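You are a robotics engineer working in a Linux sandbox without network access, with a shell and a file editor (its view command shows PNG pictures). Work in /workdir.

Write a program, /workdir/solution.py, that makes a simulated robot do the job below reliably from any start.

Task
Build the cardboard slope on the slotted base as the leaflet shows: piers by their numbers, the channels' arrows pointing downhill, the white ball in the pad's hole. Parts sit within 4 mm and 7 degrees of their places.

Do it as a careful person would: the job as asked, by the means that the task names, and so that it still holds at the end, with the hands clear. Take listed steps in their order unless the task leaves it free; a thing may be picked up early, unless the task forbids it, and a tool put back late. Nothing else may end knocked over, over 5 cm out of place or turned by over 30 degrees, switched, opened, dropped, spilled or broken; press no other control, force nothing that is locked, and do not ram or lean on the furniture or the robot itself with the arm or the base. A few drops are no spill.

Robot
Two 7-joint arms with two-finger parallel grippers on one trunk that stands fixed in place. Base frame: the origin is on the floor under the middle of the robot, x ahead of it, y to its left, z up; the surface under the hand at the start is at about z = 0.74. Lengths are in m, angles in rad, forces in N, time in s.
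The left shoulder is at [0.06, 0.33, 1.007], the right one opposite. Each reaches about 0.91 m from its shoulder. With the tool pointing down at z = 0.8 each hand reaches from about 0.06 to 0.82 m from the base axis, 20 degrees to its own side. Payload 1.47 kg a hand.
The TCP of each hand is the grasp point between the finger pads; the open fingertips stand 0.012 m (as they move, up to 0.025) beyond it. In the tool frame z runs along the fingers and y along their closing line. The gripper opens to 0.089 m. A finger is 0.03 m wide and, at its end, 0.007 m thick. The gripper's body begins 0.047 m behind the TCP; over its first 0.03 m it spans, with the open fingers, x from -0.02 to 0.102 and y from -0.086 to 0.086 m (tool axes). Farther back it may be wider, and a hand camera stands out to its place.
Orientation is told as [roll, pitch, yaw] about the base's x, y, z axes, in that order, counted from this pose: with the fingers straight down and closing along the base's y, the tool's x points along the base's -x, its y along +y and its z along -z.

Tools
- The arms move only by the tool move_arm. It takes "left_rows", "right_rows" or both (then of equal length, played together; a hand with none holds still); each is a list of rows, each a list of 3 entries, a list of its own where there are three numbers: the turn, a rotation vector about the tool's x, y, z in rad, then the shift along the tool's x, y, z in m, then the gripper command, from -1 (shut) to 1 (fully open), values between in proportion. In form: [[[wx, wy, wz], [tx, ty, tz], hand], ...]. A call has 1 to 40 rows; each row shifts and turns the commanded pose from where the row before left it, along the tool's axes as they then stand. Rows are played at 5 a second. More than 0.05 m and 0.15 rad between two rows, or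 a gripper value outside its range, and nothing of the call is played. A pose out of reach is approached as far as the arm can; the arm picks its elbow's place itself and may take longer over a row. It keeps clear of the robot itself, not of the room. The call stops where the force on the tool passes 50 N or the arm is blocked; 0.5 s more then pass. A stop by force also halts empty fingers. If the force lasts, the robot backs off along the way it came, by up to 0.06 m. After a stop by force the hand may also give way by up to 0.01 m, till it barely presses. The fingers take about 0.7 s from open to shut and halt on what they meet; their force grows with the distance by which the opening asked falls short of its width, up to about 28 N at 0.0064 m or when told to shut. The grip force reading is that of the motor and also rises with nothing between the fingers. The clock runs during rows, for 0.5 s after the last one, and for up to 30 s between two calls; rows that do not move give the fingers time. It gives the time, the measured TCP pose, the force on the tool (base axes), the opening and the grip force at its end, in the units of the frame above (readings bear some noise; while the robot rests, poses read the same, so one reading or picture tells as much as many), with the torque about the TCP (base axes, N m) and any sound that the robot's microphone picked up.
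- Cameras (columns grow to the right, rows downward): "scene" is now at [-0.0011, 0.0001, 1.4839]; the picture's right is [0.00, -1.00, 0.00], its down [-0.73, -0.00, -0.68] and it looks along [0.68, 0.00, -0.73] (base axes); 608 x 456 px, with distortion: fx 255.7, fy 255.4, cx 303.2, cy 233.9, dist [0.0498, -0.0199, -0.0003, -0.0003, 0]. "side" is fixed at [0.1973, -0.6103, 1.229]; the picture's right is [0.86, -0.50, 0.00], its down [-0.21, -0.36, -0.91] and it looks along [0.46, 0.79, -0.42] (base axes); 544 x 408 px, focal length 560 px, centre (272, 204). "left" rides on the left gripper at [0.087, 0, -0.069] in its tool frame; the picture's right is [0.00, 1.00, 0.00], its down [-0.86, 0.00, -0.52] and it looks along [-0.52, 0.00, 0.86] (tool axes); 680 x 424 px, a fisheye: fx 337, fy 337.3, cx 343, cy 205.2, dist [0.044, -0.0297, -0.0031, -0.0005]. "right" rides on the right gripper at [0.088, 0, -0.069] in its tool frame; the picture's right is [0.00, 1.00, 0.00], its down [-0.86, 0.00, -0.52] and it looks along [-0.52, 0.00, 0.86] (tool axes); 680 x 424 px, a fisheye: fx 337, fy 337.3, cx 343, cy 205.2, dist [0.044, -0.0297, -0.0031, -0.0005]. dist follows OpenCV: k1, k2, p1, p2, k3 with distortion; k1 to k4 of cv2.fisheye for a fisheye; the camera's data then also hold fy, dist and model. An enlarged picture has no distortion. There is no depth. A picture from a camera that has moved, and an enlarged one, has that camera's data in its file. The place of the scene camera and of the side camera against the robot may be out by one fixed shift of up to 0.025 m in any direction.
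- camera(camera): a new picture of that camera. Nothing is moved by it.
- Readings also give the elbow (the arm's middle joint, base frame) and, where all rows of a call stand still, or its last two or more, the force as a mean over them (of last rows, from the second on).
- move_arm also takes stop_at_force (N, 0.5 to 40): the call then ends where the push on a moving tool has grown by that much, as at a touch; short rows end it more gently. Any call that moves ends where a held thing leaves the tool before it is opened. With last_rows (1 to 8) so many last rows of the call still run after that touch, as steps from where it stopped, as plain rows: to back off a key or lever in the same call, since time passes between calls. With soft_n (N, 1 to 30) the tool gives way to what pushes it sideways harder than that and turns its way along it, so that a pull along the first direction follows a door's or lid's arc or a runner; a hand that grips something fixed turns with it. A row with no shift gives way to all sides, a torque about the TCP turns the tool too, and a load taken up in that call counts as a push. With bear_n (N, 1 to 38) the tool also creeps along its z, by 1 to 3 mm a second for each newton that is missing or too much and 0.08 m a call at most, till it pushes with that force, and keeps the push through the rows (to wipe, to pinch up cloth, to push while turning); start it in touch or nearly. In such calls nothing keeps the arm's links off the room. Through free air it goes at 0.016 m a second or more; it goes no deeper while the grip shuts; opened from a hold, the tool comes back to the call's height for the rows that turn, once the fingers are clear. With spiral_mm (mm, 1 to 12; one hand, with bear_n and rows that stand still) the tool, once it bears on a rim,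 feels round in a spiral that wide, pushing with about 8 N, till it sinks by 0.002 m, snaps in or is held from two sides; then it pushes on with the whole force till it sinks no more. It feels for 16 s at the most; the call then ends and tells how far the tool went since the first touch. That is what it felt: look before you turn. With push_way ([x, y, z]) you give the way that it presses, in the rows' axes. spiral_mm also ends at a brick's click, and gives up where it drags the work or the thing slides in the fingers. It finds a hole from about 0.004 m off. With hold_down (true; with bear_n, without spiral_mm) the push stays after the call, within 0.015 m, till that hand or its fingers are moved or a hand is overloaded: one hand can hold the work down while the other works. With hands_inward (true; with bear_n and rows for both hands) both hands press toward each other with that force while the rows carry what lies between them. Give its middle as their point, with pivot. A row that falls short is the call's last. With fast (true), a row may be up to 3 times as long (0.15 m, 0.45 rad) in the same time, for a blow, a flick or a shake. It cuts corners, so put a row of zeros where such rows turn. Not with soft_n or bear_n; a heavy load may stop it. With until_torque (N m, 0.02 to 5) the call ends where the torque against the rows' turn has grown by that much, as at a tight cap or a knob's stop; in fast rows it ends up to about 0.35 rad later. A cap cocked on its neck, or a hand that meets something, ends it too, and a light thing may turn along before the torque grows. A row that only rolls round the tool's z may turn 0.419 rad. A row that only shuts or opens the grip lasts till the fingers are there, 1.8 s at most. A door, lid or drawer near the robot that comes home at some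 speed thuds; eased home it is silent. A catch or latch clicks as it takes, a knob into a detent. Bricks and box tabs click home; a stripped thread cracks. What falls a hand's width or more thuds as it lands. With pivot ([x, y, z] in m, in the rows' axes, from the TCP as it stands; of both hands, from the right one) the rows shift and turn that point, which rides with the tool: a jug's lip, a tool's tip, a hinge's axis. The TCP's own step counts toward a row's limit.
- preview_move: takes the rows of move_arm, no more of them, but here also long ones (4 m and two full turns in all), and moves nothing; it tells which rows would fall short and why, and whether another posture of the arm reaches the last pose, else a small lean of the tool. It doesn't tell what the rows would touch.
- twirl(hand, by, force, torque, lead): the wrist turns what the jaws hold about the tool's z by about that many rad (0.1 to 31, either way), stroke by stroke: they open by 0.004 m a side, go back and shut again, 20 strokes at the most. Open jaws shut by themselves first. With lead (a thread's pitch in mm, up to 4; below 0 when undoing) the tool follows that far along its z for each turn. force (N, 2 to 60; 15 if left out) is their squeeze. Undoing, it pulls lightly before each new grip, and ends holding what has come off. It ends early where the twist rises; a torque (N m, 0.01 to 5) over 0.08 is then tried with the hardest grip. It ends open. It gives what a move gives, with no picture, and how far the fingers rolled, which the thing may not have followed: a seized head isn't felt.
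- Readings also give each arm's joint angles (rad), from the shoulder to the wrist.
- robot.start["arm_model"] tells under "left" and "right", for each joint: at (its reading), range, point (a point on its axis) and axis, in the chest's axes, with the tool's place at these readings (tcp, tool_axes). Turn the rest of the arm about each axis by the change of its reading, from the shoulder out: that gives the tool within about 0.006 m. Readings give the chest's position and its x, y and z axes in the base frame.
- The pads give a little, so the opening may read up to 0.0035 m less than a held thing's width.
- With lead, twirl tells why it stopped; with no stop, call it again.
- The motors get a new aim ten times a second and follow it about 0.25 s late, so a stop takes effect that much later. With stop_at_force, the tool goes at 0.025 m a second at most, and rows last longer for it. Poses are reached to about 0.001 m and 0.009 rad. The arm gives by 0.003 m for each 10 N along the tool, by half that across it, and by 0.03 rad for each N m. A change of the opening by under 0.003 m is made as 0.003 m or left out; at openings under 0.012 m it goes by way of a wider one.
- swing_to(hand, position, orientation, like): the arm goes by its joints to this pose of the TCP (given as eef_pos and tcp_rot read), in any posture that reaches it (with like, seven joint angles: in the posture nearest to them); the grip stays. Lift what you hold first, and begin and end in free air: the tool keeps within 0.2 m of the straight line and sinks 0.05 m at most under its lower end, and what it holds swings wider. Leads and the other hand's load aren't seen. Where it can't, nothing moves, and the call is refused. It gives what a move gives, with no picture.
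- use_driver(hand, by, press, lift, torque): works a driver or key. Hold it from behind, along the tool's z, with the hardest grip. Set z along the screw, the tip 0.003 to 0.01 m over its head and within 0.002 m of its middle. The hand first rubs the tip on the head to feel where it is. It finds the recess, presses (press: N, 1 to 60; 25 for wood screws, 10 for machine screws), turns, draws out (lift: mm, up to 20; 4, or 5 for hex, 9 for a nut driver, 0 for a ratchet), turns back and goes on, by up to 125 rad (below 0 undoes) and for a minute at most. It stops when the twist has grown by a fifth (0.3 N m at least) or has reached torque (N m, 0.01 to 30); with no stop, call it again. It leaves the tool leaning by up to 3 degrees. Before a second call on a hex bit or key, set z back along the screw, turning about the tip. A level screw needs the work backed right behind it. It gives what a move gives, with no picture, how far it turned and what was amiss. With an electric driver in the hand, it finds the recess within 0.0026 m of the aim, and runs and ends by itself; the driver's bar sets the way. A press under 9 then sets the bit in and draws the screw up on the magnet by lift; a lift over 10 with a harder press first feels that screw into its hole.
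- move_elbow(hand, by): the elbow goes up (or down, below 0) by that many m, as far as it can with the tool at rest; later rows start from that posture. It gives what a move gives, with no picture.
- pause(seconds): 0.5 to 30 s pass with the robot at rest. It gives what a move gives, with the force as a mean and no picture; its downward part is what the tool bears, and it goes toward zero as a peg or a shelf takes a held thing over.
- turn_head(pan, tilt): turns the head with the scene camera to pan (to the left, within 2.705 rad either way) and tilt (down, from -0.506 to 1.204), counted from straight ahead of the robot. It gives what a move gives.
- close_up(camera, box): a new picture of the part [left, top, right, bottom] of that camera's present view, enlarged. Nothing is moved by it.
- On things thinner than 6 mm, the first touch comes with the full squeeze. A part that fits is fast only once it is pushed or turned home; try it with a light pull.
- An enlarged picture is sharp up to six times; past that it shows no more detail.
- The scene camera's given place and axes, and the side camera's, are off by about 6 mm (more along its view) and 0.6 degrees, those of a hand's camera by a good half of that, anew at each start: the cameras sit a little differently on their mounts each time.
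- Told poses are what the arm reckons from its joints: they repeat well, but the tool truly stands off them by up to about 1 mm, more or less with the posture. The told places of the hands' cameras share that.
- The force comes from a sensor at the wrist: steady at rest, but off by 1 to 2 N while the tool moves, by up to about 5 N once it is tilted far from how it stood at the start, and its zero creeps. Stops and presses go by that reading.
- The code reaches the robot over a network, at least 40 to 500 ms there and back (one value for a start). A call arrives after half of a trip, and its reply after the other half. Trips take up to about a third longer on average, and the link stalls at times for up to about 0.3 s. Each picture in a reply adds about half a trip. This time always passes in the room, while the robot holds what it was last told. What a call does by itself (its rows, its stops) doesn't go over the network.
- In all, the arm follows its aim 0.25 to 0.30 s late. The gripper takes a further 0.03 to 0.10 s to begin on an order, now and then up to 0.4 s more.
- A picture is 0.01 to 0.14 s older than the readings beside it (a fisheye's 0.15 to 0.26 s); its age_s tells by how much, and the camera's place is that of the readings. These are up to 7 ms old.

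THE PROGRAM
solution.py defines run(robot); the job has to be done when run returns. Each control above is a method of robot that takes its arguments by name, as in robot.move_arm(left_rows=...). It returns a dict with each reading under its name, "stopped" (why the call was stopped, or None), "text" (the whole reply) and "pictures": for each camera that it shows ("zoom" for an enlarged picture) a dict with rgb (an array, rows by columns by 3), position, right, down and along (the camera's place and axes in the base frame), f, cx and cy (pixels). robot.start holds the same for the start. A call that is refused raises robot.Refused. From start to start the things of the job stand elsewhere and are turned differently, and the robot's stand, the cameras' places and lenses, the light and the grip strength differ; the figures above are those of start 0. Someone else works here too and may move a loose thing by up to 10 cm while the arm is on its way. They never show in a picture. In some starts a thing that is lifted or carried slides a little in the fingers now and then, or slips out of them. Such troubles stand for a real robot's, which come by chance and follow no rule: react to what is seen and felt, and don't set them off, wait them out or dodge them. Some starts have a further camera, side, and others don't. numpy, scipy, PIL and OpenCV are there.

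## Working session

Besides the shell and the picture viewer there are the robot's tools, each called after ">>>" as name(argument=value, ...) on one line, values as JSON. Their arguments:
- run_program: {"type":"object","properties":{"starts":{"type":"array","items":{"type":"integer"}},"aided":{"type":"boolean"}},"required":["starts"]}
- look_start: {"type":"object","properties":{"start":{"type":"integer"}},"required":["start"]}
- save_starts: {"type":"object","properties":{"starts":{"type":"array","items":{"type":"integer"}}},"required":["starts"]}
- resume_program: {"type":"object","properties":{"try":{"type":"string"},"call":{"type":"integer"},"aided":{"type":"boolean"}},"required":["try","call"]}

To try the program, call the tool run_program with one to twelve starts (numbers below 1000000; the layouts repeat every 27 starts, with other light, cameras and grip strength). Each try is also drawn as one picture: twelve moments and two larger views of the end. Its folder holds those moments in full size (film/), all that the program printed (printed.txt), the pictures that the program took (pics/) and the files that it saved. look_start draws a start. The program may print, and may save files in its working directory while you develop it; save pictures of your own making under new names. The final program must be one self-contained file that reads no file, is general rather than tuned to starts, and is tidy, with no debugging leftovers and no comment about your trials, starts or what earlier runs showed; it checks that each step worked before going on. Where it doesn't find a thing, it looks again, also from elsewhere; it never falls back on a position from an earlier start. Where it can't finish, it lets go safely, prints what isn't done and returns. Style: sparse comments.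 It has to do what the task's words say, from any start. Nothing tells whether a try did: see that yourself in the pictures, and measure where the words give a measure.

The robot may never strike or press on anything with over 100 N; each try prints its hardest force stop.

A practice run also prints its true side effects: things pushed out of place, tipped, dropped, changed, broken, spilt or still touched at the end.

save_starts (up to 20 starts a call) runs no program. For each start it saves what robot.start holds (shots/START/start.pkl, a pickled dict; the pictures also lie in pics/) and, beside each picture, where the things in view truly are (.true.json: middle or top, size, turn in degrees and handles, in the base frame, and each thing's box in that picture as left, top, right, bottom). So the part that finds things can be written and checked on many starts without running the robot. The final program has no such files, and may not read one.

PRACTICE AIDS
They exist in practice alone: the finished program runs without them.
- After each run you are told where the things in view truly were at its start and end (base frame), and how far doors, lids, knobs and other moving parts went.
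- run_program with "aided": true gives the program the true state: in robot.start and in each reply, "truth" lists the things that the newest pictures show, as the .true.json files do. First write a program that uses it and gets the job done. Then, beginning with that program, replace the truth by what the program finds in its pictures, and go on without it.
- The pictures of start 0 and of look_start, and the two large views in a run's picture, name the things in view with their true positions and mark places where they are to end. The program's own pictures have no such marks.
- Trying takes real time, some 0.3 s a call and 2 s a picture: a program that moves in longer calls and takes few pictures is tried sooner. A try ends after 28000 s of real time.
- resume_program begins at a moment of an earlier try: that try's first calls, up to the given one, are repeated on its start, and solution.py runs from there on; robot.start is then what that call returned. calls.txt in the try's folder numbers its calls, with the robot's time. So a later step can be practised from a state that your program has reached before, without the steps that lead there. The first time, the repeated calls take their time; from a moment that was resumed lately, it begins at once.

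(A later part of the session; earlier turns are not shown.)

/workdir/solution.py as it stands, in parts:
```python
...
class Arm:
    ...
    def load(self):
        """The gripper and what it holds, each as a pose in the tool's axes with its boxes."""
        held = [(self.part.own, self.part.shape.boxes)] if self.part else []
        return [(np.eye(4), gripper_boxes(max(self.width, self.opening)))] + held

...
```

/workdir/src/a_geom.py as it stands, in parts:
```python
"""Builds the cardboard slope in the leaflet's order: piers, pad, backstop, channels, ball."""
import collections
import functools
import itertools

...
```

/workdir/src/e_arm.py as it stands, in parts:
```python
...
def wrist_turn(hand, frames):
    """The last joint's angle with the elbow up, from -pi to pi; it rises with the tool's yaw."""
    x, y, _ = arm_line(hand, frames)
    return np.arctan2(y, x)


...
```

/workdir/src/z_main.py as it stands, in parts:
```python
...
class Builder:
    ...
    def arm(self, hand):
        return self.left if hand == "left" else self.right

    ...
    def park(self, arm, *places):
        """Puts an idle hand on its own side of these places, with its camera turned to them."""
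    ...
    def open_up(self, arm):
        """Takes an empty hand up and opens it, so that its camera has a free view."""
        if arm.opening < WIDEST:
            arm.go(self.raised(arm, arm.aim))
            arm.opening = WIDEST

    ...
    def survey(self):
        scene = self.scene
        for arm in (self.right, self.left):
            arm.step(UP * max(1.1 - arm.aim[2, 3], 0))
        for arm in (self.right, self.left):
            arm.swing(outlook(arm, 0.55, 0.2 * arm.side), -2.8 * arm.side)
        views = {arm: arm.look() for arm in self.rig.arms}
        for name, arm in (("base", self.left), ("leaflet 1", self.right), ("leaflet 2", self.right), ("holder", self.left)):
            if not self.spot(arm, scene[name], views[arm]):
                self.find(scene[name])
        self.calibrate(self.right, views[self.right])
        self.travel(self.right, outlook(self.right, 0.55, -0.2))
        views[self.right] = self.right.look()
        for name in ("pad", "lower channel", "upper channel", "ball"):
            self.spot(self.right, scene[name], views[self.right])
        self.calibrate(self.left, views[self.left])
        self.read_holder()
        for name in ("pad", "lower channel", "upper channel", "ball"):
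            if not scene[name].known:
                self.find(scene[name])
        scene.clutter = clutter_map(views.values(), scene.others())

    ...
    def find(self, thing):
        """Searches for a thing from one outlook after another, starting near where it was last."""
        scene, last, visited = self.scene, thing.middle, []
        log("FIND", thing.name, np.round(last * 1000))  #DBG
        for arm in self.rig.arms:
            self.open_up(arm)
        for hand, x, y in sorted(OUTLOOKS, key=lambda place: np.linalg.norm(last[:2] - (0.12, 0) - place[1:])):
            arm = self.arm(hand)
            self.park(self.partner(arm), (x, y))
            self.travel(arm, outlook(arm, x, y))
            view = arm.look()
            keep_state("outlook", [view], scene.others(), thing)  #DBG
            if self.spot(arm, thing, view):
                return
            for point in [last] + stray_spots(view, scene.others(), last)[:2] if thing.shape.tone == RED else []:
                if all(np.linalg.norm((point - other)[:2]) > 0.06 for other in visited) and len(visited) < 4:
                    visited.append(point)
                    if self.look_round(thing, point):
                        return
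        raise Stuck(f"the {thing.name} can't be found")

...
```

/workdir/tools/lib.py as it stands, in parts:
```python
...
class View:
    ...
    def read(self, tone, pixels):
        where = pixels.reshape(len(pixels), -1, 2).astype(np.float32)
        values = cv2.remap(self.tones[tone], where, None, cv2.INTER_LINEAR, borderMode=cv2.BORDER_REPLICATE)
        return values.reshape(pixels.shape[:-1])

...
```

```bash
cd /workdir && cat runs/017_start0/log.txt | cut -c1-220; head -30 runs/016_start7/log.txt | cut -c1-200; wc -l solution.py; python - <<'E'
import pickle
s=pickle.load(open('/workdir/shots/0/start.pkl','rb'))
for h in ('left','right'):
    m=s['arm_model'][h]
    print(h,[ (j['range']) for j in (m['joints'] if 'joints' in m else m) if isinstance(j,dict)])
E
```

```text
    #1 1s r [ 384.4  -70.2 1099.7] y0.1 l[0.1 0.1] w88.8/0 F[ 0.   0.1 -0.2] e-0.34 J[ 0.7 -0.2 -0.   1.9 -0.   1.5 -2.5]  
    #2 2s l [ 387.1  254.1 1099.8] y0.1 l[-0.1  0.1] w88.8/0 F[ 0.3 -0.3 -0.6] e0.47 J[ 1.2 -0.7 -0.6  2.1 -0.4  1.6 -2.5]  
    #3 10s r [ 549.9 -200.3 1079.9] y-5.1 l[-0.  -4.8] w88.8/0 F[-0.1  0.  -0.3] e-0.14 J[ 1.5  0.8 -1.8  1.7  0.8  1.6  3. ]  
    #4 12s l [ 550.3  199.6 1079.5] y5.0 l[ 0.  -4.9] w88.8/0 F[0.  0.5 0.1] e0.31 J[ 0.3  0.  -0.   1.7 -0.   1.3 -2.8]  
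    #5 view 1 left
    #6 view 2 right
seek base 1.0 [555.6 132.1 741.7] [  0.1  -0.  -89.9]
seek leaflet 1 0.88 [ 786.8 -440.9  740. ] [ -0.    0.  -89.8]
seek leaflet 2 0.88 [771.5 112.  739.9] [ -0.   -0.1 -92.6]
seek holder 0.83 [638.2 258.8 740. ] [ -0.1   0.1 -92.2]
    #7 25s l [ 456.7  339.7 1050.7] y-90.0 l[-15.   -0.2] w88.8/0 F[0.  0.  0.2] e0.33 J[-0.2 -0.3 -0.   2.1  0.3  1.4  1.3]  
    #8 27s r [ 551.3 -153.6 1055.4] y-20.6 l[-0.2 -4.2] w88.8/0 F[-0.2  0.6 -0.4] e-0.08 J[ 1.2  1.5 -2.3  1.6  1.5  2.2  3.1]  
      TEXT right hand out of reach, approached as far as the arm can: row 3 (row 3: joint 7 at its end (1 is at the shoulder); short by 0.013 m and 0.07 rad)
STUCK the right arm fell short
    #9 28s r [ 551.5 -153.5 1056.3] y-20.6 l[-0.1 -4.1] w88.8/0 F[-0.2  0.2 -0.3] e-0.08 J[ 1.2  1.5 -2.3  1.6  1.5  2.2  3.1]  
      TEXT right hand out of reach, approached as far as the arm can: row 1 (row 1: joint 7 at its end (1 is at the shoulder); short by 0.003 m and 0.122 rad)
    #1 1s r [ 420.3 -193.9 1100.2] y0.1 l[ 0.  -0.2] w88.8/0 F[ 0.   0.  -0.1] e-0.44 J[ 1.4 -0.5 -0.8  2.  -0.3  1.5 -2.4]  
    #2 2s l [ 416.4  201.5 1099.8] y0.1 l[ 0. -0.] w88.8/0 F[ 0.  -0.2 -0.1] e0.37 J[ 0.7 -0.3 -0.3  2.  -0.1  1.5 -2.7]  
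    #3 4s r [ 550.7 -200.6 1099.4] y-0.1 l[-0.2 -4.9] w88.8/0 F[-0.1  0.  -0.2] e-0.31 J[ 0.4  0.  -0.2  1.6 -0.   1.4 -2.9]  
    #4 7s l [ 549.3  200.3 1099.8] y0.1 l[-0.2 -4.9] w88.8/0 F[0.2 0.  0.1] e0.31 J[ 0.3  0.  -0.1  1.6 -0.   1.4 -2.9]  
    #5 view 1 left
    #6 view 2 right
base 0.9906103286384976
    #7 16s l [ 470.2  331.6 1060.1] y-90.1 l[-14.7   0. ] w88.8/0 F[-0.1  0.2 -0.3] e0.33 J[-0.1 -0.2 -0.1  2.   0.2  1.4  1.4]  
    #8 20s r [558.  -46.9 951.8] y-89.8 l[ 0.2 -0.3] w88.8/0 F[-0.2  0.4  0.3] e-0.25 J[ 0.6  0.4 -0.1  1.6  0.   1.2 -1.1]  
    #9 view 3 right
    #10 23s r [557.8 -47.6 951.2] y-179.8 l[ 0.3 -0.2] w88.8/0 F[-0.6  0.1 -0.4] e-0.23 J[ 0.8  0.4 -0.4  1.6  0.1  1.2  0.4]  
    #11 view 4 right
    #12 27s r [558.3 -47.6 951.2] y90.0 l[ 0.  -0.1] w88.8/0 F[-0.1  0.  -0.6] e-0.21 J[ 1.   0.4 -0.6  1.6  0.2  1.2  1.9]  
    #13 view 5 right
calibrated right 1.0 [558.8  30.2 740. ] [  0.    0.  -89.9] lens [-4.  -2.5 -5. ] [ 0.  -0.2  0.2]
leaflet 0 0.93 [ 797.8 -545.1  740. ] [ -0.   0. -90.]
leaflet 1 0.91 [784.  -31.2 740. ] [ -0.   -0.  -92.3]
    #14 37s r [ 549.4 -198.9 1102.2] y0.4 l[ 0.2 -5.2] w88.8/0 F[ 0.1  0.2 -0.5] e-0.31 J[ 0.5  0.  -0.2  1.6 -0.   1.4 -2.9]  
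    #15 view 6 right
    #16 view 7 right
  confirm pad 0.98 [ 0.   0.4 -0.6] [0.1 0.2 0.2] vs truth [-0.1 -0.  -0.5]
    #17 view 8 right
  confirm lower channel 0.88 [-0.6 -0.6  0.7] [0.1 0.3 0.2] vs truth [0.9 0.2 1. ]
    #18 view 9 right
  confirm upper channel 0.8 [-0.7 -0.7  0.7] [0.  0.2 0.3] vs truth [ 0.7 -0.4  0.8]
    #19 view 10 right
  confirm ball 0.88 [0.7 0.3 0. ] [0. 0. 0.] vs truth [ 0.5 -0.4  0.5]
    #20 50s r [ 470.4 -269.6 1062.2] y90.5 l[15.   0.1] w88.8/0 F[0.1 0.3 0. ] e-0.35 J[ 0.3 -0.2 -0.2  2.   0.2  1.3  1.6]  
    #21 57s l [560.3 111.1 950. ] y90.0 l[0.2 0.2] w88.8/0 F[-0.3 -0.2  0. ] e0.29 J[ 0.2  0.3  0.2  1.7 -0.1  1.1 -1.1]  
    #22 view 11 left
1646 solution.py
left []
right []
```

```bash
cd /workdir && python - <<'E'
s=open('src/z_main.py').read()
s=s.replace('-2.8 * arm.side)','-2.8)')
s=s.replace('''        for arm in self.rig.arms:
            self.open_up(arm)
            self.park(arm, self.scene["base"].middle)
''','''        for arm in self.rig.arms:
            with contextlib.suppress(Setback):
                self.open_up(arm)
                self.park(arm, self.scene["base"].middle)
''')
open('src/z_main.py','w').write(s)
s=open('src/a_geom.py').read().replace('import collections\n','import collections\nimport contextlib\n'); open('src/a_geom.py','w').write(s)
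s=open('src/e_arm.py').read().replace('''"""The last joint's angle with the elbow up, from -pi to pi; it rises with the tool's yaw."""''','''"""How far the wrist is turned from the middle of its range, with the elbow up; it rises with the tool's yaw."""'''); open('src/e_arm.py','w').write(s)
E
python tools/build.py
```

```text
(no output)
```

>>> run_program(starts=[0,4,26], aided=true)

```text
start 0: the program ran to its end; ended at 1437 s after 618 calls; force stops 0; side effects: none; picture: runs/018_start0/film.png
truly, at the start (base frame, m): card pier middle [0.638, 0.217, 0.798], turned -92.0 degrees; card pier middle [0.643, 0.337, 0.79], turned -92.0 degrees; card pier middle [0.637, 0.177, 0.776], turned -92.0 degrees; card pier middle [0.641, 0.297, 0.769], turned -92.0 degrees; card backstop middle [0.64, 0.257, 0.776], turned -92.0 degrees; card channel middle [0.66, -0.055, 0.749], turned -97.0 degrees; card channel middle [0.736, 0.015, 0.749], turned -92.0 degrees; target pad middle [0.654, -0.199, 0.748], turned 31.0 degrees; white ball middle [0.773, -0.197, 0.749], turned -22.0 degrees; pier holder middle [0.64, 0.257, 0.749], turned -92.0 degrees; orange ball middle [0.532, -0.322, 0.755], turned 90.0 degrees; metal spacer middle [0.576, -0.298, 0.76], turned -90.0 degrees
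truly, at the end (base frame, m): card pier middle [0.559, 0.3, 0.798], turned -90.0 degrees; card pier middle [0.559, 0.193, 0.79], turned 90.0 degrees; card pier middle [0.557, 0.162, 0.774], turned -85.0 degrees; card pier middle [0.559, 0.029, 0.769], turned -90.0 degrees; card backstop middle [0.559, -0.055, 0.776], turned -90.0 degrees; card channel middle [0.559, 0.082, 0.785], turned -90.0 degrees; card channel middle [0.559, 0.246, 0.836], turned -90.0 degrees; target pad middle [0.559, -0.018, 0.766], turned 90.0 degrees; white ball middle [0.559, -0.018, 0.781], turned -113.0 degrees; metal spacer middle [0.576, -0.298, 0.76], turned -90.0 degrees; metal spacer middle [0.624, -0.298, 0.76], turned -90.0 degrees; orange ball middle [0.532, -0.322, 0.755], turned 90.0 degrees; metal spacer middle [0.576, -0.346, 0.76], turned -90.0 degrees; metal spacer middle [0.624, -0.346, 0.76], turned -90.0 degrees; orange ball middle [0.532, -0.37, 0.755], turned 90.0 degrees; metal spacer middle [0.576, -0.394, 0.76], turned -90.0 degrees

start 4: the program ran to its end; ended at 434 s after 245 calls; force stops 0; side effects: none; picture: runs/018_start4/film.png
truly, at the start (base frame, m): card pier middle [0.717, 0.077, 0.798], turned -88.0 degrees; card pier middle [0.713, 0.197, 0.79], turned -88.0 degrees; card pier middle [0.718, 0.037, 0.776], turned -88.0 degrees; card pier middle [0.714, 0.157, 0.769], turned -88.0 degrees; card backstop middle [0.715, 0.117, 0.776], turned -88.0 degrees; card channel middle [0.659, -0.107, 0.749], turned -84.0 degrees; card channel middle [0.729, -0.141, 0.749], turned -91.0 degrees; target pad middle [0.616, -0.371, 0.748], turned 49.0 degrees; white ball middle [0.832, -0.322, 0.749], turned -143.0 degrees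; ball rest middle [0.724, -0.315, 0.745], turned -90.0 degrees; metal spacer middle [0.576, -0.448, 0.76], turned -90.0 degrees; metal spacer middle [0.624, -0.448, 0.76], turned -90.0 degrees; orange ball middle [0.532, -0.472, 0.755], turned 90.0 degrees; catch dish middle [0.714, -0.435, 0.748], turned -90.0 degrees; metal spacer middle [0.576, -0.496, 0.76], turned -90.0 degrees; metal spacer middle [0.624, -0.496, 0.76], turned -90.0 degrees
truly, at the end (base frame, m): card pier middle [0.559, 0.15, 0.798], turned -90.0 degrees; card pier middle [0.559, 0.04, 0.79], turned -90.0 degrees; card pier middle [0.559, -0.01, 0.776], turned -90.0 degrees; card pier middle [0.56, -0.12, 0.769], turned -90.0 degrees; card backstop middle [0.559, -0.204, 0.776], turned -90.0 degrees; card channel middle [0.56, 0.094, 0.836], turned -90.0 degrees; card channel middle [0.559, -0.065, 0.793], turned -90.0 degrees; target pad middle [0.559, -0.167, 0.766], turned 90.0 degrees; white ball middle [0.559, -0.167, 0.781], turned 132.0 degrees; metal spacer middle [0.576, -0.448, 0.76], turned -90.0 degrees; metal spacer middle [0.624, -0.448, 0.76], turned -90.0 degrees; orange ball middle [0.532, -0.472, 0.755], turned 90.0 degrees; metal spacer middle [0.576, -0.496, 0.76], turned -90.0 degrees; metal spacer middle [0.624, -0.496, 0.76], turned -90.0 degrees; orange ball middle [0.532, -0.52, 0.755], turned 90.0 degrees; metal spacer middle [0.576, -0.544, 0.76], turned -90.0 degrees

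start 26: the program ran to its end; ended at 649 s after 308 calls; force stops 0; side effects: none; picture: runs/018_start26/film.png
truly, at the start (base frame, m): card pier middle [0.699, 0.104, 0.798], turned -78.0 degrees; card pier middle [0.674, 0.221, 0.79], turned -78.0 degrees; card pier middle [0.707, 0.064, 0.776], turned -78.0 degrees; card pier middle [0.682, 0.182, 0.769], turned -78.0 degrees; card backstop middle [0.691, 0.143, 0.776], turned -78.0 degrees; card channel middle [0.701, -0.228, 0.749], turned -72.0 degrees; card channel middle [0.814, -0.106, 0.749], turned -90.0 degrees; target pad middle [0.558, -0.309, 0.748], turned -140.0 degrees; white ball middle [0.73, -0.177, 0.749], turned -121.0 degrees; pier holder middle [0.691, 0.143, 0.749], turned -78.0 degrees
truly, at the end (base frame, m): card pier middle [0.609, 0.15, 0.798], turned -90.0 degrees; card pier middle [0.609, 0.04, 0.79], turned -90.0 degrees; card pier middle [0.609, -0.01, 0.776], turned -90.0 degrees; card pier middle [0.61, -0.12, 0.769], turned -90.0 degrees; card backstop middle [0.609, -0.205, 0.776], turned -90.0 degrees; card channel middle [0.609, -0.066, 0.793], turned -90.0 degrees; card channel middle [0.609, 0.094, 0.836], turned -90.0 degrees; target pad middle [0.609, -0.168, 0.766], turned -90.0 degrees; white ball middle [0.609, -0.168, 0.781], turned -63.0 degrees; metal spacer middle [0.626, -0.448, 0.76], turned -90.0 degrees; orange ball middle [0.582, -0.472, 0.755], turned 90.0 degrees; metal spacer middle [0.626, -0.496, 0.76], turned -90.0 degrees; metal spacer middle [0.674, -0.448, 0.76], turned -90.0 degrees; orange ball middle [0.582, -0.52, 0.755], turned 90.0 degrees; metal spacer middle [0.674, -0.496, 0.76], turned -90.0 degrees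; metal spacer middle [0.626, -0.544, 0.76], turned -90.0 degrees
```

```bash
cd /workdir; python tools/brief.py 018
```

```text
018_start0:  pi1:L~ pi2:L
      #65 147s SETBACK pier 2 the pier 2 slipped from the fingers
    
      #73 168s  fallen pier 2 0.98 [548.3 190.8 795.3] [110.2 0.4 -91.6] vs truth [1. 2. 0.1] {'centre': [0.506, 0.19, 0.78], 'yaw': -91.0, 'tilt': 110, 'foot_top_z': [0.74, 0.819]}
     pi2:R <0.84 [-1.5 3.3 -0.7] [-0.5 0.3 -0.7]> <0.79 [-0.4 -3.4 -2.2] [ 0.2 -0.7 -0.5]>~~ pi3:L
      #128 283s SETBACK pier 3 the pier 3 slipped from the fingers
    
      #136 305s  fallen pier 3 0.93 [556.3 138. 757.8] [ -6.4 -56.5 -85.3] vs truth [0.6 1.5 0.6] {'centre': [0.557, 0.162, 0.774], 'yaw': -84.0, 'tilt': 58, 'foot_top_z': [0.754, 0.795]}
     pi3:L
      #141 316s SETBACK pier 3 the pier 3 isn't where it was
    
      #150 341s  fallen pier 3 0.91 [556.3 137.7 758.3] [ -6.3 -57.3 -85.2] vs truth [0.5 1.4 0.7] {'centre': [0.557, 0.162, 0.774], 'yaw': -84.0, 'tilt': 58, 'foot_top_z': [0.754, 0.795]}
     pi3:L
      #155 352s SETBACK pier 3 the pier 3 isn't where it was
    
      #164 377s  fallen pier 3 0.91 [556.3 137.7 758.4] [ -6.4 -57.6 -85.2] vs truth [0.5 1.5 0.7] {'centre': [0.557, 0.162, 0.774], 'yaw': -84.0, 'tilt': 58, 'foot_top_z': [0.754, 0.795]}
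     pi3:L
      #169 387s SETBACK pier 3 the pier 3 isn't where it was
    
      #178 412s  fallen pier 3 0.93 [556.3 137.7 758.3] [ -6.4 -57.4 -85.2] vs truth [0.5 1.4 0.7] {'centre': [0.557, 0.162, 0.774], 'yaw': -84.0, 'tilt': 58, 'foot_top_z': [0.754, 0.795]}
     pi3:L
      #183 423s SETBACK pier 3 the pier 3 isn't where it was
    
      #192 448s  fallen pier 3 0.92 [556.3 137.7 758.3] [ -6.5 -57.3 -85.1] vs truth [0.5 1.4 0.7] {'centre': [0.557, 0.162, 0.774], 'yaw': -84.0, 'tilt': 58, 'foot_top_z': [0.754, 0.795]}
     pi3:L
      #197 459s SETBACK pier 3 the pier 3 isn't where it was
    
      #206 484s  fallen pier 3 0.93 [556.3 137.7 758.3] [ -6.3 -57.4 -85.3] vs truth [0.5 1.4 0.7] {'centre': [0.557, 0.162, 0.774], 'yaw': -84.0, 'tilt': 58, 'foot_top_z': [0.754, 0.795]}
     pi3:L
      #211 495s SETBACK pier 3 the pier 3 isn't where it was
    
      #220 520s  fallen pier 3 0.93 [556.3 137.7 758.3] [ -6.3 -57.4 -85.3] vs truth [0.5 1.4 0.6] {'centre': [0.557, 0.162, 0.774], 'yaw': -84.0, 'tilt': 58, 'foot_top_z': [0.754, 0.795]}
     pi3:L
      #225 530s SETBACK pier 3 the pier 3 isn't where it was
    
      #234 555s  fallen pier 3 0.92 [556.3 137.7 758.3] [ -6.3 -57.4 -85.2] vs truth [0.5 1.4 0.6] {'centre': [0.557, 0.162, 0.774], 'yaw': -84.0, 'tilt': 58, 'foot_top_z': [0.754, 0.795]}
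     pi3:L
      #239 566s SETBACK pier 3 the pier 3 isn't where it was
    
      #248 591s  fallen pier 3 0.93 [556.3 137.7 758.4] [ -6.4 -57.4 -85.2] vs truth [0.5 1.4 0.7] {'centre': [0.557, 0.162, 0.774], 'yaw': -84.0, 'tilt': 58, 'foot_top_z': [0.754, 0.795]}
     pi3:L
      #253 601s SETBACK pier 3 the pier 3 isn't where it was
    
      #253 601s STUCK pier 3 the pier 3 isn't where it was
     pi4:L~ pa:R
      #285 676s NOTE unwind left [ 1.66 -0.89 -1.26 1.83 -0.61 1.52 2.07]
    ~ ba:L~ lo:R <0.74 [ 1.5 0.3 -6.9] [ 0.6 -7.4 0.6]>
      #352 830s SETBACK lower channel the lower channel didn't stay in its place
    
      #363 864s  fallen lower channel 0.82 [559.4 84.9 775.8] [ 0.8 0.4 -90. ] vs truth [0.2 1.9 0.3] {'centre': [0.559, 0.083, 0.785], 'yaw': -90.0, 'tilt': 0, 'foot_top_z': [0.775, 0.795]}
     lo:L <0.75 [ 4.5 1.6 -6.9] [ 0.9 -8.2 0.2]>
      #382 903s SETBACK lower channel the lower channel didn't stay in its place
    
      #393 933s  fallen lower channel 0.84 [560.7 81.6 775.1] [ 0.8 -0.5 -90.5] vs truth [ 0.5 1.7 -0.4] {'centre': [0.56, 0.08, 0.785], 'yaw': -90.0, 'tilt': 1, 'foot_top_z': [0.774, 0.795]}
     lo:L <0.85 [ 2.9 0.1 -7. ] [ 0.8 -8.5 -0. ]>
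      #413 977s SETBACK lower channel the lower channel didn't stay in its place
    
      #425 1003s  fallen lower channel 0.83 [559.3 84.4 775.7] [ 0.8 0.3 -90.5] vs truth [0.2 1.3 0.2] {'centre': [0.559, 0.083, 0.785], 'yaw': -90.0, 'tilt': 0, 'foot_top_z': [0.775, 0.795]}
     lo:L <0.74 [ 2.7 0.4 -7. ] [ 0.6 -7.7 0.5]>
      #443 1040s SETBACK lower channel the lower channel didn't stay in its place
    
      #455 1071s  fallen lower channel 0.84 [559.4 83.8 775.5] [ 0.8 0.1 -90.1] vs truth [ 0.3 1.7 -0. ] {'centre': [0.559, 0.082, 0.785], 'yaw': -90.0, 'tilt': 0, 'foot_top_z': [0.775, 0.795]}
     lo:L <0.74 [ 2.9 0.6 -7.1] [ 0.7 -7.7 0.3]>
      #474 1110s SETBACK lower channel the lower channel didn't stay in its place
    
      #486 1140s  fallen lower channel 0.83 [559.6 83.5 775.4] [ 0.8 0.1 -90.3] vs truth [ 0.5 1.5 -0.1] {'centre': [0.559, 0.082, 0.785], 'yaw': -90.0, 'tilt': 0, 'foot_top_z': [0.775, 0.794]}
     lo:L <0.85 [ 2.2 0.5 -6.8] [ 0.8 -8.3 0.2]>
      #504 1180s SETBACK lower channel the lower channel didn't stay in its place
    
      #515 1205s  fallen lower channel 0.84 [559.8 85. 775.7] [ 0.8 0.4 -90.2] vs truth [0.7 1.9 0.2] {'centre': [0.559, 0.083, 0.785], 'yaw': -90.0, 'tilt': 0, 'foot_top_z': [0.775, 0.795]}
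     lo:L <0.74 [ 3.2 0.9 -7.1] [ 0.7 -7.8 0.3]>
      #533 1242s SETBACK lower channel the lower channel didn't stay in its place
    
      #545 1273s  fallen lower channel 0.82 [559.9 83.2 775.4] [ 0.8 -0. -90.3] vs truth [ 0.8 1.2 -0.1] {'centre': [0.559, 0.082, 0.785], 'yaw': -90.0, 'tilt': 0, 'foot_top_z': [0.775, 0.795]}
     lo:L up:L <0.83 [ 0. -2.8 0.4] [-9.3 -0.8 -0.5]> <0.87 [ 0.2 -1.2 -0.4] [-7.5 0.9 0. ]>
      #582 1356s SETBACK upper channel the upper channel didn't stay in its place
    
      #594 1381s  fallen upper channel 0.78 [560.6 249. 827.3] [ 0.9 8.3 -90.3] vs truth [1.5 1.6 0.7] {'centre': [0.559, 0.246, 0.836], 'yaw': -90.0, 'tilt': 8, 'foot_top_z': [0.814, 0.858]}
     ba:R
      #596 1388s NOTE unwind left [ 1.62 -0.77 -1.32 1.82 -0.5 1.46 1.95]
     #618 1436s
018_start4:  pi1:L pi2:L
      #52 98s SETBACK pier 2 the pier 2 isn't where it was
     pi2:L pi3:L pi4:L~ pa:R <0.87 [ 2. 1.2 -4.1] [ 0.1 -0.4 -0.1]>~ ba:L~ lo:R <0.96 [ 0.8 -0.4 -3.9] [ 0.8 -3.6 -0.3]> up:R ba:R #245 434s
018_start26:  pi1:L~ pi2:L pi3:L~ pi4:L pa:R~ ba:L~ lo:R up:R
      #211 418s SETBACK upper channel the fingers missed the upper channel
     up:R
      #227 456s SETBACK upper channel the fingers missed the upper channel
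     up:R
      #242 491s SETBACK upper channel the fingers missed the upper channel
    
      #253 522s  fallen upper channel 0.88 [ 824.8 -104.9 742.3] [ 9.2 1.3 -86.4] vs truth [ 0.3 -0.2 2.7] {'centre': [0.823, -0.105, 0.749], 'yaw': -87.0, 'tilt': 0, 'foot_top_z': [0.74, 0.759]}
     up:R <0.88 [ 0.2 -1.9 0.3] [-10.7 0.8 2. ]> <0.83 [-0. -1.3 -0.8] [-4.3 -0.3 0. ]>~ <0.80 [ 0.1 -0.6 0.8] [-3.7 0.2 -0.7]> ba:R #308 649s
```

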